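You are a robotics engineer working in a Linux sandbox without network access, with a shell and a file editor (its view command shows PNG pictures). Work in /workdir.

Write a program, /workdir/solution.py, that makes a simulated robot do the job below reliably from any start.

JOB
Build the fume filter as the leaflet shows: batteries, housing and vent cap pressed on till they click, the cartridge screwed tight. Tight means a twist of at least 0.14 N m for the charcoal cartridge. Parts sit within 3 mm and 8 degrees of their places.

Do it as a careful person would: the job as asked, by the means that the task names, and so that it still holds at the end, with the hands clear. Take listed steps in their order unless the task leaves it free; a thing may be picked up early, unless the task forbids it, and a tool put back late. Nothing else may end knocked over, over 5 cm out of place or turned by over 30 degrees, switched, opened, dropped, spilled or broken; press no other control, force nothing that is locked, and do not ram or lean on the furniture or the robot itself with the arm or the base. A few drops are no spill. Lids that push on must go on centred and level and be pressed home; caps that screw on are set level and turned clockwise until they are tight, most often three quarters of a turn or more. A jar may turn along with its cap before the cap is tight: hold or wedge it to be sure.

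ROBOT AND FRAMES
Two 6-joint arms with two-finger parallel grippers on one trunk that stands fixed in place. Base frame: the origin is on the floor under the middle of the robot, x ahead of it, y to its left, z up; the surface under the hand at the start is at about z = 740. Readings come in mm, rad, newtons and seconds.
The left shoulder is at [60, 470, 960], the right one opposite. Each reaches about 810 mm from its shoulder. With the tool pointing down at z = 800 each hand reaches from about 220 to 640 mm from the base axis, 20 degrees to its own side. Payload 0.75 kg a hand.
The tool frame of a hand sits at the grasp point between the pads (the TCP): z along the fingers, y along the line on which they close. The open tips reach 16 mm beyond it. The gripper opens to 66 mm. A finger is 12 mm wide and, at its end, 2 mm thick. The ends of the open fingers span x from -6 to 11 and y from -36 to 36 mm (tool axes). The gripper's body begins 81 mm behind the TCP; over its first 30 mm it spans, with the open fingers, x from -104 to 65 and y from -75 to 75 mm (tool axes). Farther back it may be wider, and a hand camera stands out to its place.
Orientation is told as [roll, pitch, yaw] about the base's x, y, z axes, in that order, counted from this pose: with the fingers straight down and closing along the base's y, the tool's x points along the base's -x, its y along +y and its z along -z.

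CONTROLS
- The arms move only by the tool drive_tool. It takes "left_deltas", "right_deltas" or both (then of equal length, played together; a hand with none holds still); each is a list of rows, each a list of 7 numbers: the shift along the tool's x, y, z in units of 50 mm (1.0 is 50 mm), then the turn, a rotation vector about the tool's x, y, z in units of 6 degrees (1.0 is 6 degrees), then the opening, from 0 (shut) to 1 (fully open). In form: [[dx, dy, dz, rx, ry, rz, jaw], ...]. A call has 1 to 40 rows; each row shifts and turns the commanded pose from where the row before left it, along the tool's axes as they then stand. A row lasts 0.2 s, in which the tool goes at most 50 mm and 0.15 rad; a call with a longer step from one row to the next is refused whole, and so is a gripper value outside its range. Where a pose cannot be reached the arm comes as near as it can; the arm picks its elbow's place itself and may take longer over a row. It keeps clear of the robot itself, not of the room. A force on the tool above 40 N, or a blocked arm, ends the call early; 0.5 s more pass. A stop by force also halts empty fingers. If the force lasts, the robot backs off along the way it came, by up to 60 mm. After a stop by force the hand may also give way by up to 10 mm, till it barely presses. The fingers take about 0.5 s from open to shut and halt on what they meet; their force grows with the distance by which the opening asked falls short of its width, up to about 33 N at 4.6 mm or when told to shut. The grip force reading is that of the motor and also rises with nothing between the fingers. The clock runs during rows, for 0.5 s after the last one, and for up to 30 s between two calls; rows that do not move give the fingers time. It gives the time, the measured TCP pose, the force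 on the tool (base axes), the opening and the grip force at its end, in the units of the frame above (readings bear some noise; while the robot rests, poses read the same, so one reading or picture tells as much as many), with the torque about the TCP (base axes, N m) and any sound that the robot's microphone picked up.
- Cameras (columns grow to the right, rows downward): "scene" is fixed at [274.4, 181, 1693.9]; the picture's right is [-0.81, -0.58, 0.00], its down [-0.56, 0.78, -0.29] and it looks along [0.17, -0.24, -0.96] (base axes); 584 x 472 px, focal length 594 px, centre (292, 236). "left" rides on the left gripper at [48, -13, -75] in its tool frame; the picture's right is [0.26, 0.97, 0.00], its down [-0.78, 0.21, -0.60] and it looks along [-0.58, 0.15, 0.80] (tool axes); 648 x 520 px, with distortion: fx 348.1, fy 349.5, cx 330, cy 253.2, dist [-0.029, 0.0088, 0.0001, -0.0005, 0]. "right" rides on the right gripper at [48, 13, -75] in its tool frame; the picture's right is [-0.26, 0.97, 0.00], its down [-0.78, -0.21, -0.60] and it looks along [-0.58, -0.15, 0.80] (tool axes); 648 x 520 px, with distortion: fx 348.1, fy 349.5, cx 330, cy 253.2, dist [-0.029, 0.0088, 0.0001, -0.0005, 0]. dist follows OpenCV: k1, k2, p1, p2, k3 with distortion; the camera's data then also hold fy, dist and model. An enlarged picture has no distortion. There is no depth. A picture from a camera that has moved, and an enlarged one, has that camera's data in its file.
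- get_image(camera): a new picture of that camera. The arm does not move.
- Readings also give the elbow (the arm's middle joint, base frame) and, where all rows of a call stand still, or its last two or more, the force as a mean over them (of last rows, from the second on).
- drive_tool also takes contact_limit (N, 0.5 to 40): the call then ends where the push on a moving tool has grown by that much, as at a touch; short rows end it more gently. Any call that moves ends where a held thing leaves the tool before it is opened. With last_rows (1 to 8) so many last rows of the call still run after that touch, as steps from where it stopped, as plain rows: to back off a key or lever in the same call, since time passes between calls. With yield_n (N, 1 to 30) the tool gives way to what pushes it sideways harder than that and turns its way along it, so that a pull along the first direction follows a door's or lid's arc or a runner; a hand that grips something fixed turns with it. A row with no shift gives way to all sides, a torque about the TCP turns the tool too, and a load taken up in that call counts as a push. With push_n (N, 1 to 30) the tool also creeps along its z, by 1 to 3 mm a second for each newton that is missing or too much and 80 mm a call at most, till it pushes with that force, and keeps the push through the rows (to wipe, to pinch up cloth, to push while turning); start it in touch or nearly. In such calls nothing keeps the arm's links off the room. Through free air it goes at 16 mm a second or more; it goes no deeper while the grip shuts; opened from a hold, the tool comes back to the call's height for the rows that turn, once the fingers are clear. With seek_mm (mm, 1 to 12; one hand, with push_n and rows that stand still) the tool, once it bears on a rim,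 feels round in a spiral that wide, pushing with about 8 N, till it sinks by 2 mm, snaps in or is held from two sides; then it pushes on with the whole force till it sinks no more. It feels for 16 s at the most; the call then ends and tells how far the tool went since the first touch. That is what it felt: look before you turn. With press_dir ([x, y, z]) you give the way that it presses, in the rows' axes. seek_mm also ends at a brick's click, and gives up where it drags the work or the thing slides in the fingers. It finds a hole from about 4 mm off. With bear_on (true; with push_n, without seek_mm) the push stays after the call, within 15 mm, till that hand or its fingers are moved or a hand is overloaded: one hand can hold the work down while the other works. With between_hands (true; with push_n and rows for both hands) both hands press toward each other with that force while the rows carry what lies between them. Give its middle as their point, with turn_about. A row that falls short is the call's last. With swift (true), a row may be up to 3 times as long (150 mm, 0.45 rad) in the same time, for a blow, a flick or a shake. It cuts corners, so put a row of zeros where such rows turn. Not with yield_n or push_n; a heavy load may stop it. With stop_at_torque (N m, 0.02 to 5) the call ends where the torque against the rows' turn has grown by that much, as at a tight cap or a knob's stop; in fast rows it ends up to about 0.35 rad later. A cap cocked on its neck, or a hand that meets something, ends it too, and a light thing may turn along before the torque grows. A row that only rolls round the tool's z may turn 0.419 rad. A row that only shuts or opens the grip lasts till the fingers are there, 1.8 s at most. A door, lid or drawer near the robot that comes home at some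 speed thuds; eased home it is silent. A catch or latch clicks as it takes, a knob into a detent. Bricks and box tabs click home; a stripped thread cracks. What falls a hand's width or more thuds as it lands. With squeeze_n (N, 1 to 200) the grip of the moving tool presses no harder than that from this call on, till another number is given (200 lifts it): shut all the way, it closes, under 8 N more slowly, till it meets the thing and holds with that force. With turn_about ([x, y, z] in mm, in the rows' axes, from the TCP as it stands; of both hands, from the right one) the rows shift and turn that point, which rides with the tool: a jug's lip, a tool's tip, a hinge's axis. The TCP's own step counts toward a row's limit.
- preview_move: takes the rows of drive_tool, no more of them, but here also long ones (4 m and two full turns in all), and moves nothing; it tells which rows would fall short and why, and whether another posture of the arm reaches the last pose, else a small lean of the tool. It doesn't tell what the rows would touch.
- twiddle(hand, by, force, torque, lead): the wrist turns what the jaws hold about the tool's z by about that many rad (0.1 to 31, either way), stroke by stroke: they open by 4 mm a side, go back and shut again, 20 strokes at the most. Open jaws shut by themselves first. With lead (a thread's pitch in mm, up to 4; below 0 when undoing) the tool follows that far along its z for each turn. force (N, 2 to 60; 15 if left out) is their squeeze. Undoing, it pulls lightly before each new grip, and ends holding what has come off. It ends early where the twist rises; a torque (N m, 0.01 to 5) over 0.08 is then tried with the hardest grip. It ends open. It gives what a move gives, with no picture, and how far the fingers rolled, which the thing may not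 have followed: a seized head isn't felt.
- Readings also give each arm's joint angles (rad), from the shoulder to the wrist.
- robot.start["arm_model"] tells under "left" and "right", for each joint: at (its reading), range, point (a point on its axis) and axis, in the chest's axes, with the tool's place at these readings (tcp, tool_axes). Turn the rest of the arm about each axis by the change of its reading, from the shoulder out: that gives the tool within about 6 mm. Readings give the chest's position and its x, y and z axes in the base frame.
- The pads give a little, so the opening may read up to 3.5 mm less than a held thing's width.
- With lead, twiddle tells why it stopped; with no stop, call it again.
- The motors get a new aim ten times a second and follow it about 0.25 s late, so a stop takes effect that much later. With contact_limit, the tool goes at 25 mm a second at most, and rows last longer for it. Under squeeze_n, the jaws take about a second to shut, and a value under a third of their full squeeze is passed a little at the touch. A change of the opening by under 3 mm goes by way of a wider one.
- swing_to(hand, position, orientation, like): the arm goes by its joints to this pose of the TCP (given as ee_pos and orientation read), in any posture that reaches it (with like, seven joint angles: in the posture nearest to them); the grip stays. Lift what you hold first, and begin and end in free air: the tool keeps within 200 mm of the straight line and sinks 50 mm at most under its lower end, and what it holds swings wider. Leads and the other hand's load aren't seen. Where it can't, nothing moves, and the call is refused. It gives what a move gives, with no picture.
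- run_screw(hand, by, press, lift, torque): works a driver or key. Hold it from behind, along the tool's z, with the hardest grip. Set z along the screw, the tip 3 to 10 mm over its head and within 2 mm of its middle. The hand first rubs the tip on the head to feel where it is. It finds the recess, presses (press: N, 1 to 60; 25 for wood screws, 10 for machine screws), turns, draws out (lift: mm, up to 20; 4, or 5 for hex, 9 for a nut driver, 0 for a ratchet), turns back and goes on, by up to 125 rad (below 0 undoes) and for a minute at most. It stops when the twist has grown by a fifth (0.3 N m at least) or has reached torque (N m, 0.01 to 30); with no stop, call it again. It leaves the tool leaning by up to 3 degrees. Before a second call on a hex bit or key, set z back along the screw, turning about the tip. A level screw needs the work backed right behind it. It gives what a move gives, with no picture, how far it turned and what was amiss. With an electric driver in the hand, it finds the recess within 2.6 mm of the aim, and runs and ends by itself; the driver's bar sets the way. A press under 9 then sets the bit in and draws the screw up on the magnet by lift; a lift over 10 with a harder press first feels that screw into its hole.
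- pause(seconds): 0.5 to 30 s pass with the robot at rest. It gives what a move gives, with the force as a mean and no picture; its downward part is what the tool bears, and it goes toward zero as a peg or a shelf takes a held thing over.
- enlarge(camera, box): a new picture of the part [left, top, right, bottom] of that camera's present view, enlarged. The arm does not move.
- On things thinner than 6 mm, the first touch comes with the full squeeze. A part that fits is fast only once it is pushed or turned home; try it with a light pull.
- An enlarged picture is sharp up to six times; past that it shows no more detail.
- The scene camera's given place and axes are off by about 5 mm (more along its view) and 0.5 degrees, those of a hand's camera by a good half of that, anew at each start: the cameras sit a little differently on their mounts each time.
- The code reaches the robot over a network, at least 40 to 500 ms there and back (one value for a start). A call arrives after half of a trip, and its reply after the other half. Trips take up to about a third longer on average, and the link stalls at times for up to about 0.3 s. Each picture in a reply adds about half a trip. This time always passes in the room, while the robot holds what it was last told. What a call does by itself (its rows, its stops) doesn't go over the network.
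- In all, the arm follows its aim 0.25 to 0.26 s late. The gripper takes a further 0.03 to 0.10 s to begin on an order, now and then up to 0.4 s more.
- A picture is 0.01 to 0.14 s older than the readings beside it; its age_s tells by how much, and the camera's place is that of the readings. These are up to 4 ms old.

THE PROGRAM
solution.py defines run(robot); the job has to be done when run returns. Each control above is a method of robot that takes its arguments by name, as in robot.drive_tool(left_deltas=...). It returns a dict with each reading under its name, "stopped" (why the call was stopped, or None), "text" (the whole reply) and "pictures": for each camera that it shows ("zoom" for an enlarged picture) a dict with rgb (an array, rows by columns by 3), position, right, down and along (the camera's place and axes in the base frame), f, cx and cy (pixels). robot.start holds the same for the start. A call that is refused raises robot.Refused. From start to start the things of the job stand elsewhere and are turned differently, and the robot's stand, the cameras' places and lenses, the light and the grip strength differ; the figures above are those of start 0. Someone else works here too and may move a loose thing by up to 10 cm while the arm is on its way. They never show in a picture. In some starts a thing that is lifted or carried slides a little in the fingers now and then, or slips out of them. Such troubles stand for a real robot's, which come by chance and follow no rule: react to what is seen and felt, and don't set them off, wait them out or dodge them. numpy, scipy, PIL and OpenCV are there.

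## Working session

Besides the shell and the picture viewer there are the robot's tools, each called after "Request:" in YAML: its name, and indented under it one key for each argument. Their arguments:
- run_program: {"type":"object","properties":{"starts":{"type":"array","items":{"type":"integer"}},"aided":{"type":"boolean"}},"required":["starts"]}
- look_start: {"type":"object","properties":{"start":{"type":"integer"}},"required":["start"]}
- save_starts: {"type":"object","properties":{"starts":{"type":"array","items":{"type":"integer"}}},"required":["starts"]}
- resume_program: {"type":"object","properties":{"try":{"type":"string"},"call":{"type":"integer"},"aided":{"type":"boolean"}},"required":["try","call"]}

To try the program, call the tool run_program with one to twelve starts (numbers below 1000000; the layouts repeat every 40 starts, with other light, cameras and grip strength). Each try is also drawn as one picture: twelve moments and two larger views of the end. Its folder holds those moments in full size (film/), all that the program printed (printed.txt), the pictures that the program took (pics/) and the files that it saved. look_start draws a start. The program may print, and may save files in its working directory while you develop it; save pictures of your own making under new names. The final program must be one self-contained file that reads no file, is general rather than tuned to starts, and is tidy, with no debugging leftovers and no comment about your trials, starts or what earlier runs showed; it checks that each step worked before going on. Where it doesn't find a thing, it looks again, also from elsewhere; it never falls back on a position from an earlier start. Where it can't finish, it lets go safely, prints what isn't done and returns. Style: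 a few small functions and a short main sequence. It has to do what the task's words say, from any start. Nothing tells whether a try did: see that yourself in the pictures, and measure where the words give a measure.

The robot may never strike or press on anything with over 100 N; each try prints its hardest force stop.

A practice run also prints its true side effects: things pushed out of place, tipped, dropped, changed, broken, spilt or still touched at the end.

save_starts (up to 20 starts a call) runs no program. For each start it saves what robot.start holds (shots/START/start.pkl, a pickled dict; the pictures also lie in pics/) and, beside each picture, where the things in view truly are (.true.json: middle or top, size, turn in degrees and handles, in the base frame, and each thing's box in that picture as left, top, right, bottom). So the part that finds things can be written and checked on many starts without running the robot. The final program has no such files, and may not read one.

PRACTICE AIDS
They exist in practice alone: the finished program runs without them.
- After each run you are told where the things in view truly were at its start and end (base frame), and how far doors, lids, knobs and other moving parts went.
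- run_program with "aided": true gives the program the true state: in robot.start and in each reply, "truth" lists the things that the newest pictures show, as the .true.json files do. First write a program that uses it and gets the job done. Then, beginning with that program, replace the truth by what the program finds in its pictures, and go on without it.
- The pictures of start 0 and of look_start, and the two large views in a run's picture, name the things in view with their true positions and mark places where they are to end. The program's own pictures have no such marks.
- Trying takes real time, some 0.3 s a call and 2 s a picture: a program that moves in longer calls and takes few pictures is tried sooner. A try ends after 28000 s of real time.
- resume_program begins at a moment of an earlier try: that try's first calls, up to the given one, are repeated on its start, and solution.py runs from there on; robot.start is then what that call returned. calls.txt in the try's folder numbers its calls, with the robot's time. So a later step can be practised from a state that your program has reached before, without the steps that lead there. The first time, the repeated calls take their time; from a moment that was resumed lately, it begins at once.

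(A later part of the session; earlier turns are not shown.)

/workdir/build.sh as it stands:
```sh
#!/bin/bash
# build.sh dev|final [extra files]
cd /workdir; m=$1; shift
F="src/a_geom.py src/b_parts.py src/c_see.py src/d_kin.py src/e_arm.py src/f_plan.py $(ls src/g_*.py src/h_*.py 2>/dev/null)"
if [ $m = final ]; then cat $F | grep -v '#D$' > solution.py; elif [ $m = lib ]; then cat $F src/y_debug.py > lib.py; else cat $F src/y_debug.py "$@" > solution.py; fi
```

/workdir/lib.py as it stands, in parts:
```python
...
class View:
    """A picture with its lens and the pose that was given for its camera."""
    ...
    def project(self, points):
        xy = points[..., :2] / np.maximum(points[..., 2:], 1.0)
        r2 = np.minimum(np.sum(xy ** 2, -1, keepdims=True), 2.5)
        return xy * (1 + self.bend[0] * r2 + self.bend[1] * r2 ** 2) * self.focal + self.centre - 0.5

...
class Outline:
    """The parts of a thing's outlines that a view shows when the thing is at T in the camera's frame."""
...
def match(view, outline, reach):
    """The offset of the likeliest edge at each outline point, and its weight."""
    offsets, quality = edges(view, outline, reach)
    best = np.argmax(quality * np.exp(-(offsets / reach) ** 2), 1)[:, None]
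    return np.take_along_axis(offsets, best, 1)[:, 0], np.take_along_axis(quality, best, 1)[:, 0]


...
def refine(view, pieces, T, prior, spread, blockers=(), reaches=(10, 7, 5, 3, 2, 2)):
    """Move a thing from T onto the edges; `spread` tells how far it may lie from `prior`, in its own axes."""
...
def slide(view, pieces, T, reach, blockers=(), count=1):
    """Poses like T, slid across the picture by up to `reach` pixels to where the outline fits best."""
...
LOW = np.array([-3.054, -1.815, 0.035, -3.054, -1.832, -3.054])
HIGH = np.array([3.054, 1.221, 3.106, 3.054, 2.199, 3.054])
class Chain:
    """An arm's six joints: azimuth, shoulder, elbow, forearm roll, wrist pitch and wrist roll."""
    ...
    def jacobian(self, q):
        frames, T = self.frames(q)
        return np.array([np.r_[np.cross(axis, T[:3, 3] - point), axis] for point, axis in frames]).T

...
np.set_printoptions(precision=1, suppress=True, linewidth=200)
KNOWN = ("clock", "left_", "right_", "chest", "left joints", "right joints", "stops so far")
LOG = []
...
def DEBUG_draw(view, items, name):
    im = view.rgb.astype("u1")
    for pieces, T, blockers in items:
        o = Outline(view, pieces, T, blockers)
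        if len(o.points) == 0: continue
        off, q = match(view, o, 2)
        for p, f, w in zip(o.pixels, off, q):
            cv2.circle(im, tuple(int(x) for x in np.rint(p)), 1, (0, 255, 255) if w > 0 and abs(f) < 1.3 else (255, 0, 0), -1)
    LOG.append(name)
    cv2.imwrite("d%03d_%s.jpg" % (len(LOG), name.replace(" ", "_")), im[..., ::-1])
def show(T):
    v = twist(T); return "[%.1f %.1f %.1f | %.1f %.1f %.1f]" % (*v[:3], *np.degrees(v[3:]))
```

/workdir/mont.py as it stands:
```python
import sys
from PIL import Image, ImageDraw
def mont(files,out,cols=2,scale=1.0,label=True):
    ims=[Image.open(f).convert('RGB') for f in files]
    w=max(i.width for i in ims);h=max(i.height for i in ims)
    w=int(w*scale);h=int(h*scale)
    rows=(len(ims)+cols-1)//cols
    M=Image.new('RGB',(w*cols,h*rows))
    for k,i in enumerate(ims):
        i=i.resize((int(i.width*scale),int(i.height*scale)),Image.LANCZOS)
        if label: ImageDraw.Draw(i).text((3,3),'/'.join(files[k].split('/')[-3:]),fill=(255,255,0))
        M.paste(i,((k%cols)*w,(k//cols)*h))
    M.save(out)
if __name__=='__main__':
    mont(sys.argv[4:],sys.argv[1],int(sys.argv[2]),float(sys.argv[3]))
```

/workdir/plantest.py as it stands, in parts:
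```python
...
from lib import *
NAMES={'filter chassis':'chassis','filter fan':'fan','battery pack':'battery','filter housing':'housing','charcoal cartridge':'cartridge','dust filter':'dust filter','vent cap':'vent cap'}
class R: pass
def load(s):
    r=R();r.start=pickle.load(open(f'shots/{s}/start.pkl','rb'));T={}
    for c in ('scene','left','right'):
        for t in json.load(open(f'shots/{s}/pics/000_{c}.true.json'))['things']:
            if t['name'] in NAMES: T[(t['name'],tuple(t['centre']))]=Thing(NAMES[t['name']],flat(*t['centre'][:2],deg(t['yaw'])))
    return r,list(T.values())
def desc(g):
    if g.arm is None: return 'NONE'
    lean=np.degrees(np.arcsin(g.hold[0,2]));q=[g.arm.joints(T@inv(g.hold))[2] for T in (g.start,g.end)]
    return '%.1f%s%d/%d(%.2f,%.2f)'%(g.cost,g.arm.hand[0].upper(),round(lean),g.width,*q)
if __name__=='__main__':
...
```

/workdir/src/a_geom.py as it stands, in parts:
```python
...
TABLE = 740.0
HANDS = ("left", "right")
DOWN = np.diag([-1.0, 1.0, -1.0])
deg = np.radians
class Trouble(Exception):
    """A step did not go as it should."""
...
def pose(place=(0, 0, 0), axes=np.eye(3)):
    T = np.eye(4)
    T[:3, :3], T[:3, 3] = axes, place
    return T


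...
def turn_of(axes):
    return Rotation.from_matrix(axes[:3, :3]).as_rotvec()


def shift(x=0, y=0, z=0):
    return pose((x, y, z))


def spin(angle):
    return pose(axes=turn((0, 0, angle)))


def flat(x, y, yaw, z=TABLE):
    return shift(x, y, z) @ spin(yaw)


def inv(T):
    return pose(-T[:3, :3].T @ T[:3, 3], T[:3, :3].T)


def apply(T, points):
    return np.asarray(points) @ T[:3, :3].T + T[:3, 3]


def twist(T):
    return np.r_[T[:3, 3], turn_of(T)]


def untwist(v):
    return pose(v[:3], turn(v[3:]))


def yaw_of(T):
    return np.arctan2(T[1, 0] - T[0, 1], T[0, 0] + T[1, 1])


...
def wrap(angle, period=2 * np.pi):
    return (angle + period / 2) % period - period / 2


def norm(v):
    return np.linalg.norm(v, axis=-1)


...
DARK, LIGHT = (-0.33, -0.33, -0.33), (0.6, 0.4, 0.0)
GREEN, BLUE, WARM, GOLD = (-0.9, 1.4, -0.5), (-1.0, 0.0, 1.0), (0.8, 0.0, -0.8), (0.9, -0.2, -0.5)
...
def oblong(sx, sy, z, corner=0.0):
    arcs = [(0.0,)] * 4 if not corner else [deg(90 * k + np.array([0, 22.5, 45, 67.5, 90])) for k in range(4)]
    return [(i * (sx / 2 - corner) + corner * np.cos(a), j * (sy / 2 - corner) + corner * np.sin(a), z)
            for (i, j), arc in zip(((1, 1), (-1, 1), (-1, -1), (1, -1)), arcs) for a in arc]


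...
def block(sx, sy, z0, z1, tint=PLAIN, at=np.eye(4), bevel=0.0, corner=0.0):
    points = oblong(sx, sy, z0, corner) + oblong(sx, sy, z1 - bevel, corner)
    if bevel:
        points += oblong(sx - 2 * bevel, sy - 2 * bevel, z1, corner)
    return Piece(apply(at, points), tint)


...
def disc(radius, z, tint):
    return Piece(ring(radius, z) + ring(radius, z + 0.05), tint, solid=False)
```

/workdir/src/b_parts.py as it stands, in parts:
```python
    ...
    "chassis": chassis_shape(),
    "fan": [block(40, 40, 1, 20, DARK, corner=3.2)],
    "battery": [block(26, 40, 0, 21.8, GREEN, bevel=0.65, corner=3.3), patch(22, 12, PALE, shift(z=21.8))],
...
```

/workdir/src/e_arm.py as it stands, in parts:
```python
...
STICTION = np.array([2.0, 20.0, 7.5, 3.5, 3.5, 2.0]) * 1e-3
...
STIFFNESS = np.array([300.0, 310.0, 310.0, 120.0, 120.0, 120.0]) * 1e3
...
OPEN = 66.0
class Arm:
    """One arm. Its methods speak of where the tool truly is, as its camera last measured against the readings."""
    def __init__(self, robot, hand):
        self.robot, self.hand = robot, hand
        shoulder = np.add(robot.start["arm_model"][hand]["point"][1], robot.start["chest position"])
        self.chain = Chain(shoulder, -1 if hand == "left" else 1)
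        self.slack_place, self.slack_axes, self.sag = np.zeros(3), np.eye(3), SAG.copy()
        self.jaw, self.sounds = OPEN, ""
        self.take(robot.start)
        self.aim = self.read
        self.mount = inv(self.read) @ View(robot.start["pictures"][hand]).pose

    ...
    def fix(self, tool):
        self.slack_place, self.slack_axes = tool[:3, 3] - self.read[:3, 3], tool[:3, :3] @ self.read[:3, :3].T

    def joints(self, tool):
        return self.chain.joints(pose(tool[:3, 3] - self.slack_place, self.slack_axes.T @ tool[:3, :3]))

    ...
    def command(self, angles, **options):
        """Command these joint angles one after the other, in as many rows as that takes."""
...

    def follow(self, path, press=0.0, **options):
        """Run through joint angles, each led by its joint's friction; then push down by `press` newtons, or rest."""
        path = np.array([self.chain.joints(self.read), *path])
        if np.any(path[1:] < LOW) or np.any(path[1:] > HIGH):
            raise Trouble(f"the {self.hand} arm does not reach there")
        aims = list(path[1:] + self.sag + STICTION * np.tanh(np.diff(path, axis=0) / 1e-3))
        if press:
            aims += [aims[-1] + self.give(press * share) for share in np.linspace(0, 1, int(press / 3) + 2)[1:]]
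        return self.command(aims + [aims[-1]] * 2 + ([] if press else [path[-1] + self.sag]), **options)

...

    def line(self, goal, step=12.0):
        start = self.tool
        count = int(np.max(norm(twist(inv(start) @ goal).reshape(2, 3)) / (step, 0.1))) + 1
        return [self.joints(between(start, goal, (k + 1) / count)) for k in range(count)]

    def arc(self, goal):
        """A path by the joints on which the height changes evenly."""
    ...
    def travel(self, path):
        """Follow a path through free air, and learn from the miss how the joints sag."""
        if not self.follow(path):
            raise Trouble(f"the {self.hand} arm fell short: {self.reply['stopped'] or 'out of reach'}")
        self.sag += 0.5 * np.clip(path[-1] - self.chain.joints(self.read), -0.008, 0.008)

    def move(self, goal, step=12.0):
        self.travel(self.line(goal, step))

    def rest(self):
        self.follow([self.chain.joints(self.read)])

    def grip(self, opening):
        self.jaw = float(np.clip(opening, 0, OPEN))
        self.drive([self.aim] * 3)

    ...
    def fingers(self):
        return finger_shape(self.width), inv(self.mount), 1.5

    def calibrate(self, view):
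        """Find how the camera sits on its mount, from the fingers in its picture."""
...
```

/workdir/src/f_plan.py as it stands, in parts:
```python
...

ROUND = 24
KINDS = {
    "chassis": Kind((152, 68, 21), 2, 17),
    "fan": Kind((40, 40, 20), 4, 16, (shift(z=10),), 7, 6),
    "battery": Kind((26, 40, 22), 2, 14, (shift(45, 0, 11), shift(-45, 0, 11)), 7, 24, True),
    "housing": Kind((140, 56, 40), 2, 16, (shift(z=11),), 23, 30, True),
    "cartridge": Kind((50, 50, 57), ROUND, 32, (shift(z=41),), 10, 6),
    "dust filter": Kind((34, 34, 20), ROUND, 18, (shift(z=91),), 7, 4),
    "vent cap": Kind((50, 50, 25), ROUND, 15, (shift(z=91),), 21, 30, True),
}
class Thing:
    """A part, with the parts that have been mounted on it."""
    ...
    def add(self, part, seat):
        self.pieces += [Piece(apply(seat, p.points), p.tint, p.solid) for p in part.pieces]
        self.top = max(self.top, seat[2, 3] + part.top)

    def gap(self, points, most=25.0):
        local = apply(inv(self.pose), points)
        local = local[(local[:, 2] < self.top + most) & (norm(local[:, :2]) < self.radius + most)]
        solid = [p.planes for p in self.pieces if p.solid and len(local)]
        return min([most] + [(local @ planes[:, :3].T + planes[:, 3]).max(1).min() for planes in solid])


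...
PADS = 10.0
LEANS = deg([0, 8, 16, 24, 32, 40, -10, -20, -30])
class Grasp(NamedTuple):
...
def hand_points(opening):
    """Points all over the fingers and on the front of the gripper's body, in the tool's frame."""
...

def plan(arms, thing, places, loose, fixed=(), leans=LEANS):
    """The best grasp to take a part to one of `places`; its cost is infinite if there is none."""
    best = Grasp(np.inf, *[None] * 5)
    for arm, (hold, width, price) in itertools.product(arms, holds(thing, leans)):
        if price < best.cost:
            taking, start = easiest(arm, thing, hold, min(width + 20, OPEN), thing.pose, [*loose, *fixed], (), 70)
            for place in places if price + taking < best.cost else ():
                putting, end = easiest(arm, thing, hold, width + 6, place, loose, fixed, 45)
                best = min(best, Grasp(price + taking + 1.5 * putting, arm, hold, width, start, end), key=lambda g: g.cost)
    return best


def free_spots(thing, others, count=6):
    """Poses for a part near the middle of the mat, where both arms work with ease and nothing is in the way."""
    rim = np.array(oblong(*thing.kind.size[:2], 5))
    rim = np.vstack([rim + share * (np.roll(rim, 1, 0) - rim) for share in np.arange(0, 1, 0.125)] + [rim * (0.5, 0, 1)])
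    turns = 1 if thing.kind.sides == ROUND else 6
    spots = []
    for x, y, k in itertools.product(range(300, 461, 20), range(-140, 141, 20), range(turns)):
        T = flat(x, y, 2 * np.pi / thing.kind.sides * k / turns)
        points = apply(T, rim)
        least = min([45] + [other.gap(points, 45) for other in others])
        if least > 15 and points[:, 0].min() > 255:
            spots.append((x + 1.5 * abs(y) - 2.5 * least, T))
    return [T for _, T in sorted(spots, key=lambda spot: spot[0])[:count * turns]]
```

```bash
cd /workdir && python3 - <<'EOF'
import re
p='src/e_arm.py';s=open(p).read()
a=s.index('    def follow(');b=s.index('    def line(')
s=s[:a]+'''    def follow(self, path, relax=True):
        """Run through joint angles, each led by its joint's friction, and ease off at the end."""
        path = np.array([self.chain.joints(self.read), *path])
        if np.any(path[1:] < LOW) or np.any(path[1:] > HIGH):
            raise Trouble(f"the {self.hand} arm does not reach there")
        aims = list(path[1:] + self.sag + STICTION * np.tanh(np.diff(path, axis=0) / 1e-3))
        self.led = aims[-1]
        return self.command(aims + [self.led] * 2 + [path[-1] + self.sag] * relax)

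    def pushing(self, force):
        """The angles to command so that the tool pushes straight down with this force, where the last path ended."""
        return self.led - force * self.chain.jacobian(self.chain.joints(self.read))[2] / STIFFNESS

    def push(self, forces):
        return self.command([self.pushing(force) for force in [*forces, forces[-1]]])

'''+s[b:]
s=s.replace("self.aim = self.read\n        self.mount","self.aim, self.led = self.read, self.chain.joints(self.read)\n        self.mount")
open(p,'w').write(s)
p='src/b_parts.py';s=open(p).read()
s=s.replace('"fan": [block(40, 40, 1, 20, DARK, corner=3.2)],','"fan": [block(40, 40, 1, 20, DARK, corner=3.2), disc(18, 20, BLUE)],')
open(p,'w').write(s)
p='src/f_plan.py';s=open(p).read()
s=s.replace('ROUND = 24','ROUND = 16')
a=s.index('def free_spots')
s=s[:a]+'''def free_spots(thing, others):
    """Poses for a part in the middle of the mat where nothing is in its way, each with the room around it."""
    rim = np.array(oblong(*thing.kind.size[:2], 5))
    rim = np.vstack([rim + share * (np.roll(rim, 1, 0) - rim) for share in np.arange(0, 1, 0.125)] + [rim * (0.5, 0, 1)])
    turns = {2: 6, 4: 3, ROUND: 1}[thing.kind.sides]
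    for x, y, k in itertools.product(range(290, 466, 25), range(-150, 151, 25), range(turns)):
        spot = flat(x, y, 2 * np.pi / thing.kind.sides * k / turns)
        points = apply(spot, rim)
        room = min([45] + [other.gap(points, 45) for other in others])
        if room > 15 and points[:, 0].min() > 255:
            yield room, spot


def route(arms, thing, seat, loose, base):
    """The first grasp on a part's way to its seat, and whether it ends there rather than at a stop on the mat."""
    leans = LEANS[:1] if thing.name == "cartridge" else LEANS
    best, direct = plan(arms, thing, [seat], loose, [base], leans), True
    least = best.cost - 3
    for room, spot in free_spots(thing, [*loose, base]) if least > 0 else ():
        cost = (45 - room) / 30 + plan(arms, Thing(thing.name, spot), [seat], loose, [base], leans, least).cost
        first = plan(arms, thing, [spot], [*loose, base], limit=2 * (least - cost))
        if cost + first.cost / 2 < least:
            best, direct, least = first, False, cost + first.cost / 2
    return best, direct
'''
s=s.replace('''def plan(arms, thing, places, loose, fixed=(), leans=LEANS):
    """The best grasp to take a part to one of `places`; its cost is infinite if there is none."""
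    best = Grasp(np.inf, *[None] * 5)''','''def plan(arms, thing, places, loose, fixed=(), leans=LEANS, limit=np.inf):
    """The best grasp to take a part to one of `places`; its cost is infinite if there is none under the limit."""
    best = none = Grasp(limit, *[None] * 5)''')
s=s.replace('''key=lambda g: g.cost)
    return best''','''key=lambda g: g.cost)
    return none._replace(cost=np.inf) if best is none else best''')
open(p,'w').write(s)
EOF
cat > src/h_job.py <<'EOF'


# ---------------------------------------------------------------- what the hand's camera tells

def best_fit(view, pieces, starts, prior, spread, blockers, **options):
    return max((refine(view, pieces, T, prior, spread, blockers, **options) for T in starts), key=lambda fit: fit[1])


def sight(arm, view, thing, blockers, reach):
    """Find a thing on the table near where the map has it, and correct the map and the arm's slack by it."""
    guess = inv(arm.tool @ arm.mount) @ thing.pose
    starts = [guess] + [T for _, T in slide(view, thing.pieces, guess, reach, blockers, 3 if reach > 30 else 1)]
    spread = [12, 12, 12, 0.05, 0.05, 0.1] if reach > 30 else [4, 4, 4, 0.015, 0.015, 0.03]
    T, score = best_fit(view, thing.pieces, starts, guess, spread, blockers)
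    if thing.name == "vent cap":
        T, score = best_fit(view, thing.pieces, [T @ spin(deg(a)) for a in (0, -7.5, 7.5)], guess, spread[:5] + [1], blockers)
    DEBUG_draw(view, [(thing.pieces, T, blockers)], "see " + thing.name)  #D
    if score < 0.5:
        raise Trouble(f"the {thing.name} is not where it was")
    seen = arm.tool @ arm.mount @ T
    turned = thing.kind.sides == ROUND or abs(wrap(yaw_of(seen) - yaw_of(thing.pose))) > deg(8)
    tool = flat(0, 0, yaw_of(seen if turned else thing.pose)) @ inv(T) @ inv(arm.mount)
    before = thing.pose  #D
    thing.pose = flat(*(arm.read[:2, 3] - tool[:2, 3]), yaw_of(seen if turned else thing.pose))
    arm.fix(thing.pose @ inv(T) @ inv(arm.mount))
    print("      sight", thing.name, "%.2f" % score, "moved", show(inv(before) @ thing.pose), "slack", show(pose(arm.slack_place, arm.slack_axes)))  #D


def in_hand(arm, view, thing, hold):
    """Where a part now sits between the fingers. It can slide along the pads and turn about the line they close on."""
    pads = inv(hold) @ shift(z=PADS)
    axes = np.array([twist(pads @ untwist(v) @ inv(pads)) for v in np.eye(6) * 1e-3]).T * 1e3
    own = np.diag([0, 0, 0, 0, 0, 0.01 * (thing.kind.sides == ROUND)])
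    tight, wide = (axes @ np.diag(np.square([mm, 0.3, mm, 0.006, rad, 0.006])) @ axes.T + own for mm, rad in ((0.7, 0.015), (6, 0.2)))
    guess, blockers = inv(arm.mount) @ hold, [arm.fingers()]
    T, score = refine(view, thing.pieces, guess, guess, tight, blockers, (4, 3, 2, 2))
    if score < 0.92:
        starts = [guess] + [U for _, U in slide(view, thing.pieces, guess, 40, blockers, 2)]
        other = best_fit(view, thing.pieces, starts, guess, wide, blockers)
        T, score = other if other[1] > score + 0.06 else (T, score)
    DEBUG_draw(view, [(thing.pieces, T, blockers)], "held " + thing.name)  #D
    print("      held", thing.name, "%.2f" % score, "change", show(inv(guess) @ T), "width", arm.width)  #D
    if score < 0.45 or arm.width < 15:
        raise Trouble(f"the {thing.name} is not in the hand")
    return arm.mount @ T


def miss(error):
    """Sideways millimetres and radians of an error in a part's pose."""
    return norm(error[:2, 3]), norm(turn_of(error))


# ---------------------------------------------------------------- taking and placing

def carry(arm, goal, things, load=np.zeros((0, 3))):
    """Lift the hand over what stands along its way, go to above the goal, and come down to it."""
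    points = np.vstack([hand_points(OPEN), load])
    trace = np.array([arm.chain.tool(q)[:2, 3] for q in arm.arc(goal)])
    top = max([0] + [thing.top for thing in things if norm(trace - thing.pose[:2, 3]).min() < thing.radius + 100])
    start, end = (shift(z=max(TABLE + top + 25 - apply(T, points)[:, 2].min(), 0)) @ T for T in (arm.tool, goal))
    if norm(start[:3, 3] - arm.tool[:3, 3]) > 1:
        arm.move(start, 20)
    arm.travel(arm.arc(end))
    if norm(end[:3, 3] - goal[:3, 3]) > 1:
        arm.move(goal, 20)


def park(arm, things):
    home = flat(250, arm.chain.shoulder[1] * 0.9, 0, 1000) @ pose(axes=DOWN)
    if norm(arm.tool[:3, 3] - home[:3, 3]) > 40:
        carry(arm, home, things)


def pick(grasp, thing, others):
    """Take a part from the table. Returns its pose in the tool's frame."""
    arm, over = grasp.arm, thing.top - thing.kind.pinch + 14
    thing.pose = grasp.start

    def goal(rise):
        return shift(z=rise) @ thing.pose @ inv(grasp.hold)

    arm.jaw = min(grasp.width + 20, OPEN)
    carry(arm, goal(over) @ shift(z=-30), [thing, *others])
    sight(arm, arm.view(), thing, [arm.fingers()], 70)
    for rise, tolerance in ((over, 2.0), (0, 2.0)):
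        for _ in range(4):
            arm.move(goal(rise), 8)
            sight(arm, arm.view(), thing, [arm.fingers()], 24)
            error = inv(goal(rise)) @ arm.tool
            print("    pick", thing.name, rise, show(error))  #D
            if miss(error)[0] < tolerance and miss(error)[1] < deg(2) and (rise or abs(error[2, 3]) < 2.5):
                break
    slip = twist(inv(arm.tool) @ goal(0)) * (1, 0, 1, 0, 1, 0)
    arm.grip(0)
    arm.grip(0)
    if abs(arm.width + 1 - grasp.width) > 3:
        raise Trouble(f"the fingers missed the {thing.name}")
    arm.move(shift(z=15) @ arm.tool)
    return in_hand(arm, arm.view(), thing, untwist(slip) @ grasp.hold)


def let_go(arm, rise):
    arm.rest()
    arm.grip(arm.width + 9)
    arm.move(shift(z=rise) @ arm.tool)


def set_down(arm, thing, hold, spot, others):
    """Stand a held part on the mat."""
    carry(arm, shift(z=15) @ spot @ inv(hold), others, apply(hold, thing.pieces[0].points))
    hold = in_hand(arm, arm.view(), thing, hold)
    arm.follow(arm.line(spot @ inv(hold), 4), relax=False)
    arm.push((3, 6))
    thing.pose = flat(*(arm.tool @ hold)[:2, 3], yaw_of(arm.tool @ hold))
    let_go(arm, thing.top - thing.kind.pinch + 20)


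def look(arm, thing, hold, base, seat, reach=20):
    """One picture of the held part and the assembly: the part's pose in the hand, and how it stands to its seat."""
    view = arm.view()
    hold = in_hand(arm, view, thing, hold)
    sight(arm, view, base, [arm.fingers(), (thing.pieces, inv(arm.mount) @ hold, 1.0)], reach)
    print("    look", thing.name, show(inv(base.pose @ seat) @ arm.tool @ hold), arm.reply[arm.hand + "_contact_force"])  #D
    return hold


def line_up(arm, thing, hold, base, seat, others):
    """Bring a held part to just above its seat. Returns its pose in the hand."""
    def goal(rise, aside=0.0):
        return shift(z=rise) @ base.pose @ seat @ inv(hold) @ shift(y=aside)

    rise = thing.kind.entry + 5
    aside = -48 * np.sign(arm.mount[1, 3]) * (thing.name == "housing")
    carry(arm, goal(rise + 5, aside) @ shift(z=-20), [base, *others], apply(hold, thing.pieces[0].points))
    hold = look(arm, thing, hold, base, seat, 70)
    if aside:
        for side in (aside, -aside):
            arm.move(goal(rise + 2, side))
            hold = look(arm, thing, hold, base, seat)
        arm.move(goal(rise))
        rise = 16
    for _ in range(8):
        arm.move(goal(rise), 8)
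        if not aside:
            hold = look(arm, thing, hold, base, seat)
        error = miss(inv(base.pose @ seat) @ arm.tool @ hold)
        print("    line_up", show(inv(base.pose @ seat) @ arm.tool @ hold))  #D
        if error[0] < 0.7 and error[1] < deg(1.2):
            break
    return hold
EOF
cat > src/y_debug.py <<'EOF'


import pickle, time
np.set_printoptions(precision=1, suppress=True, linewidth=200)
KNOWN = ("clock", "left_", "right_", "chest", "left joints", "right joints", "stops so far")
LOG = []
def DEBUG_reply(arm):
    extra = [l for l in arm.reply["text"].split("\n") if not l.startswith(KNOWN)]
    if extra and arm.reply["clock"] > 0: print("      >>", arm.reply["clock"], arm.hand, extra)
def DEBUG_draw(view, items, name):
    im = view.rgb.astype("u1")
    for pieces, T, blockers in items:
        o = Outline(view, pieces, T, blockers)
        if len(o.points) == 0: continue
        off, q = match(view, o, 2)
        for p, f, w in zip(o.pixels, off, q):
            cv2.circle(im, tuple(int(x) for x in np.rint(p)), 1, (0, 255, 255) if w > 0 and abs(f) < 1.3 else (255, 0, 0), -1)
    LOG.append(name)
    print("  #%d" % len(LOG), end="")
    cv2.imwrite("d%03d_%s.jpg" % (len(LOG), name.replace(" ", "_")), im[..., ::-1])
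def show(T):
    v = twist(T); return "[%.1f %.1f %.1f | %.1f %.1f %.1f]" % (*v[:3], *np.degrees(v[3:]))
def desc(g):
    if g.arm is None: return 'NONE'
    lean=np.degrees(np.arcsin(g.hold[0,2]));q=[g.arm.joints(T@inv(g.hold))[2] for T in (g.start,g.end)]
    return '%.1f%s%d/%d(%.2f,%.2f)'%(g.cost,g.arm.hand[0].upper(),round(-lean),g.width,*q)
NAMES={'filter chassis':'chassis','filter fan':'fan','battery pack':'battery','filter housing':'housing','charcoal cartridge':'cartridge','dust filter':'dust filter','vent cap':'vent cap'}
class Counted:
    def __init__(s, robot, n=0): s.r, s.n, s.start, s.Refused = robot, n, robot.start, robot.Refused
    def __getattr__(s, k):
        f = getattr(s.r, k)
        def g(**kw):
            s.n += 1; return f(**kw)
        return g
def checkpoint(robot, arms, name, **state):
    for a in arms: a.robot = None
    pickle.dump((robot.n, [dict(a.__dict__, chain=(a.chain.shoulder, a.chain.sense)) for a in arms], state), open(name + ".pkl", "wb"))
    for a in arms: a.robot = robot
    print("CHECKPOINT", name, robot.n)
def restore(robot, path):
    n, ds, state = pickle.load(open(path, "rb")); robot = Counted(robot, n); arms = []
    for d in ds:
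        a = Arm.__new__(Arm); a.__dict__.update(d); a.chain = Chain(*d["chain"]); a.robot = robot; arms.append(a)
    return robot, arms, state
EOF
cat > exp5.py <<'EOF'

def truth(robot, cam='scene'):
    return [t for t in robot.get_image(camera=cam)['truth'] if t['name'] in NAMES]
def tell(robot, cam):
    print('TRUTH', [(NAMES[t['name']], t['centre'], t['yaw'], t['tilt'], t['foot_top_z']) for t in truth(robot, cam)])
def zoom(robot, arm, P, half, tag):
    v=View(robot.start['pictures']['scene']);c=apply(inv(v.pose),P);u=v.project(c);w=half*v.focal[0]/c[2];u=np.clip(u,(w,w*.8),v.size-(w,w*.8))
    r=robot.enlarge(camera='scene',box=[int(x) for x in (u[0]-w,u[1]-w*.8,u[0]+w,u[1]+w*.8)]);cv2.imwrite(tag+'.jpg',r['pictures']['zoom']['rgb'][...,::-1])
def mount(robot, arms, name, seat, base, loose):
    for _ in range(3):
        routes=[(route(arms,t,base.pose@seat,[u for u in loose if u is not t],base),t) for t in loose if t.name==name]
        (g,direct),t=min(routes,key=lambda r:(not r[0][1],r[0][0].cost));others=[u for u in loose if u is not t];arm=g.arm
        print('PLAN',name,desc(g),direct,robot.n)
        for a in arms:
            if a is not arm: park(a,[base,*loose])
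        s=inv(base.pose)@g.end
        hold=pick(g,t,[base,*others])
        if direct: break
        set_down(arm,t,hold,g.end,[base,*others])
    hold=line_up(arm,t,hold,base,s,others)
    return arm,t,hold,s
def seat_it(robot,arm,t,hold,base,s):
    arm.sounds=''
    arm.follow(arm.line(base.pose@s@inv(hold),3),relax=False);arm.push((2,))
    f0=2
    for f in [0]+list(np.arange(6,t.kind.press+5,6)):
        if f: arm.push((f-3,f))
        print('   force',f,show(inv(base.pose@s)@arm.tool@hold),arm.reply[arm.hand+'_contact_force'],arm.sounds)
        if t.name!='housing' and (f==0 or f>=t.kind.press or arm.sounds): hold=look(arm,t,hold,base,s)
        if arm.sounds or arm.reply['stopped']: break
    return hold
def run(robot):
    robot=Counted(robot);arms=[Arm(robot,h) for h in HANDS]
    for a in arms:
        print(a.calibrate(View(robot.start['pictures'][a.hand])),show(a.mount));park(a,[])
    things=[Thing(NAMES[t['name']],flat(*t['centre'][:2],deg(t['yaw']))) for t in truth(robot)]
    base=[t for t in things if t.name=='chassis'][0];loose=[t for t in things if t is not base]
    for name in list(KINDS)[1:5]:
        for seat in KINDS[name].seats:
            arm,t,hold,s=mount(robot,arms,name,seat,base,loose)
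            loose.remove(t)
            checkpoint(robot,arms,'above_'+name,base=base.__dict__,loose=[u.__dict__ for u in loose],t=t.__dict__,hold=hold,s=s,hand=arm.hand) if 0 else None
            hold=seat_it(robot,arm,t,hold,base,s)
            if name=='cartridge':
                checkpoint(robot,arms,'cart',base=base.pose,loose=[(u.name,u.pose) for u in loose],hold=hold,s=s,hand=arm.hand)
                tell(robot,arm.hand);return
            let_go(arm,40);base.add(t,s);tell(robot,arm.hand)
EOF
./build.sh dev exp5.py; ./build.sh lib; python3 -c "import solution"
```

```text
(no output)
```

Request:
run_program:
  starts: [13,1,9]
  aided: true

```text
start 13: the program crashed; ended at 67 s after 42 calls; force stops 0; side effects: fume cell0 is still touched; picture: runs/009_start13/film.png
truly, at the start (base frame, mm): filter chassis middle [330.0, -1.0, 750.0], turned 129.0 degrees; filter fan middle [458.0, 105.0, 750.0], turned 88.0 degrees; dust filter middle [297.0, 144.0, 750.0], turned -94.0 degrees; battery pack middle [453.0, -65.0, 751.0], turned -62.0 degrees; battery pack middle [556.0, -146.0, 751.0], turned -134.0 degrees; filter housing middle [565.0, -17.0, 760.0], turned 97.0 degrees; charcoal cartridge middle [443.0, -139.0, 768.0], turned 168.0 degrees; vent cap middle [299.0, -158.0, 752.0], turned 63.0 degrees; locating cone middle [338.0, 287.0, 748.0], turned 90.0 degrees; pouring gate middle [430.0, 303.0, 749.0], turned -70.0 degrees; locating cone middle [350.0, 341.0, 748.0], turned 90.0 degrees; locating cone middle [338.0, 395.0, 748.0], turned 90.0 degrees; printed tram middle [438.0, 375.0, 751.0], turned -98.0 degrees; parting bed middle [533.0, 355.0, 751.0], turned -87.0 degrees
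truly, at the end (base frame, mm): filter chassis middle [330.0, -1.0, 750.0], turned 129.0 degrees; filter fan middle [331.0, -1.0, 761.0], turned 39.0 degrees; dust filter middle [297.0, 144.0, 750.0], turned -94.0 degrees; battery pack middle [445.0, -69.0, 751.0], turned -63.0 degrees; battery pack middle [556.0, -146.0, 751.0], turned -134.0 degrees; filter housing middle [565.0, -17.0, 760.0], turned 97.0 degrees; charcoal cartridge middle [443.0, -139.0, 768.0], turned 168.0 degrees; vent cap middle [299.0, -158.0, 752.0], turned 63.0 degrees; locating cone middle [338.0, 395.0, 748.0], turned 90.0 degrees; locating cone middle [350.0, 341.0, 748.0], turned 90.0 degrees; filter leaflet middle [752.0, -44.0, 873.0], turned -92.0 degrees; locating cone middle [338.0, 287.0, 748.0], turned 90.0 degrees; printed tram middle [438.0, 375.0, 751.0], turned -98.0 degrees; pouring gate middle [430.0, 303.0, 749.0], turned -70.0 degrees; parting bed middle [533.0, 355.0, 751.0], turned -87.0 degrees
-0.4 0.0 | 0.0 0.0 0.0] slack [0.0 -0.0 0.5 | -1.8 -1.3 -1.0]
    look fan [1.4 -0.6 3.1 | 0.0 -0.7 0.0] [-1.5, 1.6, 8.5]
   force 6 [1.0 -0.8 2.8 | -0.0 -0.5 -0.1] [0.8, -0.9, 11.8] 
  #13      held fan 0.50 change [-4.4 -0.2 2.3 | -0.0 5.7 0.1] width 39.0
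  #14      sight chassis 0.98 moved [0.1 0.1 0.0 | 0.0 0.0 0.0] slack [-0.0 0.0 0.4 | -1.8 -1.5 -0.9]
    look fan [-3.3 -0.9 4.9 | 0.0 5.0 0.1] [0.8, -0.9, 11.8]
TRUTH [('chassis', [330.0, -1.0, 750.0], 129.0, 0, [740.0, 761.0]), ('fan', [331.0, -1.0, 761.0], 39.0, 0, [751.0, 771.0]), ('dust filter', [297.0, 144.0, 750.0], -94.0, 0, [740.0, 760.0]), ('battery', [453.0, -65.0, 751.0], -62.0, 0, [740.0, 762.0]), ('battery', [556.0, -146.0, 751.0], -134.0, 0, [740.0, 762.0]), ('housing', [565.0, -17.0, 760.0], 97.0, 0, [740.0, 780.0]), ('cartridge', [443.0, -139.0, 768.0], 168.0, 0, [740.0, 797.0]), ('vent cap', [299.0, -158.0, 752.0], 63.0, 0, [740.0, 765.0])]
PLAN battery 2.4R8/40(1.01,1.00) True 31
  #15      sight battery 0.97 moved [2.4 -0.2 0.0 | 0.0 0.0 -0.0] slack [0.0 0.0 -0.6 | -0.6 1.4 -3.2]
  #16      sight battery 0.96 moved [0.2 0.1 0.0 | 0.0 0.0 0.0] slack [0.0 0.0 -0.8 | -0.6 1.4 -3.2]
    pick battery 22 [0.6 1.2 4.8 | -0.4 0.1 0.1]
  #17      sight battery 0.96 moved [-0.0 0.3 0.0 | 0.0 0.0 0.0] slack [-0.0 0.0 -0.9 | -0.6 1.4 -3.2]
    pick battery 0 [-0.6 1.2 0.8 | -0.2 -0.1 -0.0]
      >> 67.2 right ['stopped in row 5 (right hand): the held thing left the tool; the commanded pose is now the measured one']
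Traceback (most recent call last):
  File "solution.py", line 882, in run
    arm,t,hold,s=mount(robot,arms,name,seat,base,loose)
                 ~~~~~^^^^^^^^^^^^^^^^^^^^^^^^^^^^^^^^^
  File "solution.py", line 859, in mount
    hold=pick(g,t,[base,*others])
  File "solution.py", line 746, in pick
    arm.move(shift(z=15) @ arm.tool)
    ~~~~~~~~^^^^^^^^^^^^^^^^^^^^^^^^
  File "solution.py", line 480, in move
    self.travel(self.line(goal, step))
    ~~~~~~~~~~~^^^^^^^^^^^^^^^^^^^^^^^
  File "solution.py", line 476, in travel
    raise Trouble(f"the {self.hand} arm fell short: {self.reply['stopped'] or 'out of reach'}")
<run_path>.Trouble: the right arm fell short: stopped in row 5 (right hand): the held thing left the tool; the commanded pose is now the measured one

start 1: the program crashed; ended at 44 s after 35 calls; force stops 0; side effects: fume fan is still touched; picture: runs/009_start1/film.png
truly, at the start (base frame, mm): filter chassis middle [426.0, 110.0, 750.0], turned -87.0 degrees; filter fan middle [297.0, 188.0, 750.0], turned -111.0 degrees; dust filter middle [594.0, 148.0, 750.0], turned -43.0 degrees; battery pack middle [439.0, -107.0, 751.0], turned -26.0 degrees; battery pack middle [518.0, -13.0, 751.0], turned -46.0 degrees; filter housing middle [536.0, 293.0, 760.0], turned -103.0 degrees; charcoal cartridge middle [296.0, 21.0, 768.0], turned -72.0 degrees; vent cap middle [526.0, -131.0, 752.0], turned 158.0 degrees; pouring gate middle [430.0, 403.0, 749.0], turned -70.0 degrees; locating cone middle [338.0, 387.0, 748.0], turned 90.0 degrees; locating cone middle [350.0, 441.0, 748.0], turned 90.0 degrees; printed tram middle [438.0, 475.0, 751.0], turned -98.0 degrees; parting bed middle [533.0, 455.0, 751.0], turned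 -87.0 degrees; locating cone middle [338.0, 495.0, 748.0], turned 90.0 degrees; filter leaflet middle [751.0, 72.0, 873.0], turned -95.0 degrees
truly, at the end (base frame, mm): filter chassis middle [426.0, 110.0, 750.0], turned -87.0 degrees; filter fan middle [426.0, 110.0, 762.0], turned -177.0 degrees; dust filter middle [594.0, 148.0, 750.0], turned -43.0 degrees; battery pack middle [439.0, -107.0, 751.0], turned -26.0 degrees; battery pack middle [518.0, -13.0, 751.0], turned -46.0 degrees; filter housing middle [536.0, 293.0, 760.0], turned -103.0 degrees; charcoal cartridge middle [296.0, 21.0, 768.0], turned -72.0 degrees; vent cap middle [526.0, -131.0, 752.0], turned 158.0 degrees; pouring gate middle [430.0, 403.0, 749.0], turned -70.0 degrees; locating cone middle [338.0, 387.0, 748.0], turned 90.0 degrees; filter leaflet middle [751.0, 72.0, 873.0], turned -95.0 degrees; locating cone middle [350.0, 441.0, 748.0], turned 90.0 degrees; parting bed middle [533.0, 455.0, 751.0], turned -87.0 degrees; scrap tray middle [496.0, -505.0, 753.0], turned 0.0 degrees; printed tram middle [438.0, 475.0, 751.0], turned -98.0 degrees; locating cone middle [338.0, 495.0, 748.0], turned 90.0 degrees
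0 0.0 | 0.0 0.0 0.0] slack [0.0 0.0 1.2 | -1.7 1.8 4.0]
    look fan [1.2 0.1 12.0 | 0.1 0.1 -0.1] [1.2, -1.6, -0.5]
    line_up [1.2 0.1 12.0 | 0.1 0.1 -0.1]
  #12      held fan 0.58 change [-0.1 -0.1 -0.1 | -0.0 0.3 0.0] width 38.9
  #13      sight chassis 0.90 moved [-0.1 0.0 0.0 | 0.0 0.0 0.0] slack [0.0 0.0 1.0 | -1.8 1.8 4.1]
    look fan [0.2 -1.2 10.2 | -0.2 0.2 -0.1] [1.5, -2.4, -1.2]
    line_up [0.2 -1.2 10.2 | -0.2 0.2 -0.1]
  #14      held fan 0.54 change [0.0 -0.0 -0.1 | -0.0 0.0 0.0] width 38.9
  #15      sight chassis 0.90 moved [0.1 0.2 0.0 | 0.0 0.0 0.0] slack [0.0 0.0 0.9 | -1.8 1.7 4.1]
    look fan [-0.4 -0.8 10.9 | -0.0 0.1 -0.0] [-1.3, 1.8, -2.1]
    line_up [-0.4 -0.8 10.9 | -0.0 0.1 -0.0]
  #16      held fan 0.54 change [0.2 0.1 0.1 | 0.0 -0.3 -0.1] width 38.9
  #17      sight chassis 0.88 moved [-0.2 0.0 0.0 | 0.0 0.0 0.0] slack [0.0 0.0 1.0 | -1.8 1.7 4.0]
    look fan [0.9 0.7 13.6 | -0.1 -0.5 -0.1] [3.7, -4.1, -1.0]
    line_up [0.9 0.7 13.6 | -0.1 -0.5 -0.1]
  #18      held fan 0.63 change [0.1 0.1 -0.3 | 0.0 -0.0 -0.1] width 38.9
  #19      sight chassis 0.89 moved [0.2 0.0 0.0 | 0.0 0.0 0.0] slack [0.0 0.0 1.0 | -1.8 1.6 4.0]
    look fan [-0.2 0.7 11.8 | 0.3 0.1 0.2] [3.0, -2.8, -0.9]
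    line_up [-0.2 0.7 11.8 | 0.3 0.1 0.2]
  #20      held fan 0.63 change [0.1 0.1 -0.1 | 0.0 -0.1 -0.0] width 38.9
  #21      sight chassis 0.90 moved [-0.1 -0.0 0.0 | 0.0 0.0 0.0] slack [0.0 0.0 0.7 | -1.8 1.6 4.0]
    look fan [-0.3 -0.3 11.9 | 0.1 -0.0 0.2] [-4.5, 3.7, -1.5]
    line_up [-0.3 -0.3 11.9 | 0.1 -0.0 0.2]
   force 0 [0.4 0.4 -0.2 | 0.1 -0.0 -0.4] [-4.1, 3.8, 3.1] 
  #22      held fan 0.41 change [-0.3 0.1 -0.0 | 0.0 0.4 -0.1] width 38.9
Traceback (most recent call last):
  File "solution.py", line 885, in run
    hold=seat_it(robot,arm,t,hold,base,s)
  File "solution.py", line 871, in seat_it
    if t.name!='housing' and (f==0 or f>=t.kind.press or arm.sounds): hold=look(arm,t,hold,base,s)
                                                                           ~~~~^^^^^^^^^^^^^^^^^^^
  File "solution.py", line 769, in look
    hold = in_hand(arm, view, thing, hold)
  File "solution.py", line 692, in in_hand
    raise Trouble(f"the {thing.name} is not in the hand")
<run_path>.Trouble: the fan is not in the hand

start 9: the program crashed; ended at 102 s after 54 calls; force stops 0; side effects: fume cell1 is still touched; picture: runs/009_start9/film.png
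truly, at the start (base frame, mm): filter chassis middle [341.0, 7.0, 750.0], turned -2.0 degrees; filter fan middle [492.0, 234.0, 750.0], turned -162.0 degrees; dust filter middle [399.0, 208.0, 750.0], turned -4.0 degrees; battery pack middle [539.0, -87.0, 751.0], turned 111.0 degrees; battery pack middle [461.0, -114.0, 751.0], turned 88.0 degrees; filter housing middle [499.0, 62.0, 760.0], turned 65.0 degrees; charcoal cartridge middle [341.0, -166.0, 768.0], turned 64.0 degrees; vent cap middle [528.0, -245.0, 752.0], turned -54.0 degrees; locating cone middle [338.0, 287.0, 748.0], turned 90.0 degrees; pouring gate middle [430.0, 303.0, 749.0], turned -70.0 degrees; locating cone middle [350.0, 341.0, 748.0], turned 90.0 degrees; printed tram middle [438.0, 375.0, 751.0], turned -98.0 degrees; locating cone middle [338.0, 395.0, 748.0], turned 90.0 degrees; parting bed middle [533.0, 355.0, 751.0], turned -87.0 degrees; filter leaflet middle [751.0, 71.0, 873.0], turned -91.0 degrees
truly, at the end (base frame, mm): filter chassis middle [341.0, 7.0, 750.0], turned -2.0 degrees; filter fan middle [341.0, 8.0, 761.0], turned 178.0 degrees; dust filter middle [399.0, 208.0, 750.0], turned -4.0 degrees; battery pack middle [539.0, -87.0, 751.0], turned 111.0 degrees; battery pack middle [386.0, 6.0, 776.0], turned -2.0 degrees; filter housing middle [499.0, 62.0, 760.0], turned 65.0 degrees; charcoal cartridge middle [341.0, -166.0, 768.0], turned 64.0 degrees; vent cap middle [528.0, -245.0, 752.0], turned -54.0 degrees; locating cone middle [338.0, 395.0, 748.0], turned 90.0 degrees; locating cone middle [350.0, 341.0, 748.0], turned 90.0 degrees; locating cone middle [338.0, 287.0, 748.0], turned 90.0 degrees; pouring gate middle [430.0, 303.0, 749.0], turned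 -70.0 degrees; printed tram middle [438.0, 375.0, 751.0], turned -98.0 degrees; filter leaflet middle [751.0, 71.0, 873.0], turned -91.0 degrees; parting bed middle [533.0, 355.0, 751.0], turned -87.0 degrees; slotted block middle [388.0, 755.0, 749.0], turned -90.0 degrees
 0.0 -0.0 -0.0] width 38.8
  #18      sight chassis 0.89 moved [0.0 0.1 0.0 | 0.0 0.0 0.0] slack [0.0 0.0 0.4 | 0.1 2.1 4.1]
    look fan [-0.5 -0.1 0.1 | 0.2 0.2 0.2] [-3.6, 4.5, 5.0]
TRUTH [('chassis', [341.0, 7.0, 750.0], -2.0, 0, [740.0, 761.0]), ('fan', [341.0, 8.0, 761.0], 178.0, 0, [751.0, 771.0]), ('dust filter', [399.0, 208.0, 750.0], -4.0, 0, [740.0, 760.0]), ('battery', [539.0, -87.0, 751.0], 111.0, 0, [740.0, 762.0]), ('battery', [461.0, -114.0, 751.0], 88.0, 0, [740.0, 762.0]), ('housing', [499.0, 62.0, 760.0], 65.0, 0, [740.0, 780.0]), ('cartridge', [341.0, -166.0, 768.0], 64.0, 0, [740.0, 797.0]), ('vent cap', [528.0, -245.0, 752.0], -54.0, 0, [740.0, 765.0])]
PLAN battery 1.6R16/40(1.39,1.09) True 35
  #19      sight battery 0.99 moved [3.0 1.0 0.0 | 0.0 0.0 0.0] slack [-0.0 0.0 -1.7 | -0.8 -0.6 5.0]
  #20      sight battery 1.00 moved [-0.1 0.2 0.0 | 0.0 0.0 0.0] slack [0.0 -0.0 -2.3 | -0.9 -0.6 5.3]
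    pick battery 22 [-0.5 -0.2 0.5 | 0.2 0.1 -0.2]
  #21      sight battery 0.99 moved [0.2 -0.0 0.0 | 0.0 0.0 0.0] slack [0.0 -0.0 -2.6 | -0.8 -0.7 5.1]
    pick battery 0 [1.0 1.1 1.8 | 0.0 -0.0 0.1]
  #22      held battery 1.00 change [0.6 -0.0 -0.3 | -0.0 -0.2 0.1] width 39.5
  #23      held battery 0.95 change [-0.4 0.0 0.1 | -0.0 0.1 0.0] width 39.5
  #24      sight chassis 0.76 moved [-2.1 8.1 0.0 | 0.0 0.0 0.0] slack [0.0 0.0 -3.7 | -2.3 0.7 5.3]
    look battery [-4.9 -12.2 36.2 | -1.8 1.3 0.0] [-4.8, -9.5, -1.8]
  #25      held battery 1.00 change [0.4 0.0 -0.2 | 0.1 -0.3 -0.0] width 39.5
  #26Traceback (most recent call last):
  File "<frozen runpy>", line 203, in _run_module_as_main
  File "<frozen runpy>", line 88, in _run_code
  File "solution.py", line 882, in run
    arm,t,hold,s=mount(robot,arms,name,seat,base,loose)
                 ~~~~~^^^^^^^^^^^^^^^^^^^^^^^^^^^^^^^^^
  File "solution.py", line 862, in mount
    hold=line_up(arm,t,hold,base,s,others)
  File "solution.py", line 793, in line_up
    hold = look(arm, thing, hold, base, seat)
  File "solution.py", line 770, in look
    sight(arm, view, base, [arm.fingers(), (thing.pieces, inv(arm.mount) @ hold, 1.0)], reach)
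    ~~~~~^^^^^^^^^^^^^^^^^^^^^^^^^^^^^^^^^^^^^^^^^^^^^^^^^^^^^^^^^^^^^^^^^^^^^^^^^^^^^^^^^^^^^
  File "solution.py", line 667, in sight
    raise Trouble(f"the {thing.name} is not where it was")
<run_path>.Trouble: the chassis is not where it was
```

```bash
cd /workdir && ls runs/009_start9 | head -40; python3 mont.py tmp/a.png 3 0.8 runs/009_start9/d024* runs/009_start9/d026* runs/009_start1/d022* runs/009_start1/d004* runs/009_start13/d013* runs/009_start13/d017*; head -c 2500 runs/009_start13/printed.txt
```

```text
calls.txt
d001_see_fan.jpg
d002_see_fan.jpg
d003_see_fan.jpg
d004_held_fan.jpg
d005_held_fan.jpg
d006_see_chassis.jpg
d007_held_fan.jpg
d008_see_chassis.jpg
d009_held_fan.jpg
d010_see_chassis.jpg
d011_held_fan.jpg
d012_see_chassis.jpg
d013_held_fan.jpg
d014_see_chassis.jpg
d015_held_fan.jpg
d016_see_chassis.jpg
d017_held_fan.jpg
d018_see_chassis.jpg
d019_see_battery.jpg
d020_see_battery.jpg
d021_see_battery.jpg
d022_held_battery.jpg
d023_held_battery.jpg
d024_see_chassis.jpg
d025_held_battery.jpg
d026_see_chassis.jpg
film
film.png
pics
printed.txt
solution.py
0.9968759417533875 [52.2 -12.3 -74.0 | -31.2 -24.0 72.2]
0.947505533695221 [46.2 17.4 -71.7 | -25.7 -33.3 100.8]
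PLAN fan 0.9L8/40(1.27,1.29) True 3
  #1      sight fan 0.85 moved [1.4 5.6 0.0 | 0.0 0.0 0.0] slack [0.0 0.0 1.4 | -1.1 -0.1 -1.4]
  #2      sight fan 0.80 moved [0.9 0.3 0.0 | 0.0 0.0 0.0] slack [0.0 -0.0 1.3 | -1.2 -0.3 -1.5]
    pick fan 18 [0.9 -0.9 -0.8 | 0.2 -0.2 0.3]
  #3      sight fan 0.72 moved [0.4 0.1 0.0 | 0.0 0.0 0.0] slack [0.0 0.0 1.3 | -1.3 -0.4 -1.4]
    pick fan 0 [0.4 -1.4 0.1 | 0.2 -0.4 -0.1]
  #4      held fan 0.78 change [-0.0 0.1 0.0 | -0.0 -0.0 0.0] width 39.0
  #5      held fan 0.73 change [0.0 0.0 0.0 | -0.0 -0.1 0.0] width 39.0
  #6      sight chassis 1.00 moved [2.8 -8.1 0.0 | 0.0 0.0 0.0] slack [0.0 0.0 1.2 | -2.0 -0.9 -1.0]
    look fan [1.1 -7.2 38.1 | 0.1 -0.9 0.0] [2.6, -5.4, -0.1]
  #7      held fan 0.45 change [-0.0 0.0 -0.0 | -0.0 0.0 -0.0] width 39.0
  #8      sight chassis 0.92 moved [-0.2 -0.2 0.0 | 0.0 0.0 0.0] slack [0.0 0.0 0.5 | -2.0 -1.1 -1.1]
    look fan [-0.0 0.8 11.8 | 0.3 -0.1 0.1] [2.0, -3.0, -1.0]
    line_up [-0.0 0.8 11.8 | 0.3 -0.1 0.1]
  #9      held fan 0.45 change [0.1 0.0 -0.1 | -0.0 -0.1 -0.0] width 39.0
  #10      sight chassis 0.91 moved [0.1 0.2 0.0 | 0.0 0.0 0.0] slack [0.0 0.0 0.6 | -1.9 -1.2 -1.1]
    look fan [-0.0 0.5 12.4 | 0.2 -0.1 -0.1] [3.3, -4.5, -0.4]
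    line_up [-0.0 0.5 12.4 | 0.2 -0.1 -0.1]
   force 0 [1.7 -0.3 2.8 | -0.2 -0.5 0.0] [-1.5, 1.6, 8.5] 
  #11      held fan 0.49 change [-0.0 0.0 0.3 | 0.0 -0.2 -0.0] width 39.0
  #12      sight chassis 0.92 moved [-0.2 -0.4 0.0 | 0.0 0.0 0.0] slack [0.0 -0.0 0.5 | -1.8 -1.3 -1.0]
    look fan [1.4 -0.6 3.1 | 0.0 -0.7 0.0] [-1.5, 1.6, 8.5]
   force 6 [1.0 -0.8 2.8 | -0.0 -0.5 -0.1] [0.8, -0.9, 11.8] 
  #13      held fan 0.50 change [-4.4 -0.2 2.3 | -0.0 5.7 0.1] width 39.0
  #14      sight chassis 0.98 moved [0.1 0.1 0.0 | 0.0 0.0 0.0] slack [-0.0 0.0 0.4 | -1.8 -1.5 -0.9]
    look fan [-3.3 -0.9 4.9 | 0.0 5.0 0.1] [0.8, -0.9, 11.8]
TRUTH [('chassis', [330.0, -1.0, 750.0], 129.0, 0, [740.0, 761.0]), ('fan', [331.0, -1.0, 761.0], 39.0, 0, [751.0, 771.0]), ('dust filter', [297.0, 144.0, 750.0], -94.0, 0, [740.0, 760.0]), ('battery', [453.0, -65.0, 751.0], -62.0, 0, [740.0, 762.0]), ('battery', [556.0, -146.0, 751.0], -134.0, 0, [740.0, 762.0]), ('housing', [565.0, -17.0, 760.0], 97.0, 0, [740.0, 780.0]), ('cartridge', [443.0, -139.0, 768.0], 168.0, 0, [740.0, 797.0]), ('vent cap', [299.0, -158.0, 752.0], 63.0, 0, [740.0, 765.0
```

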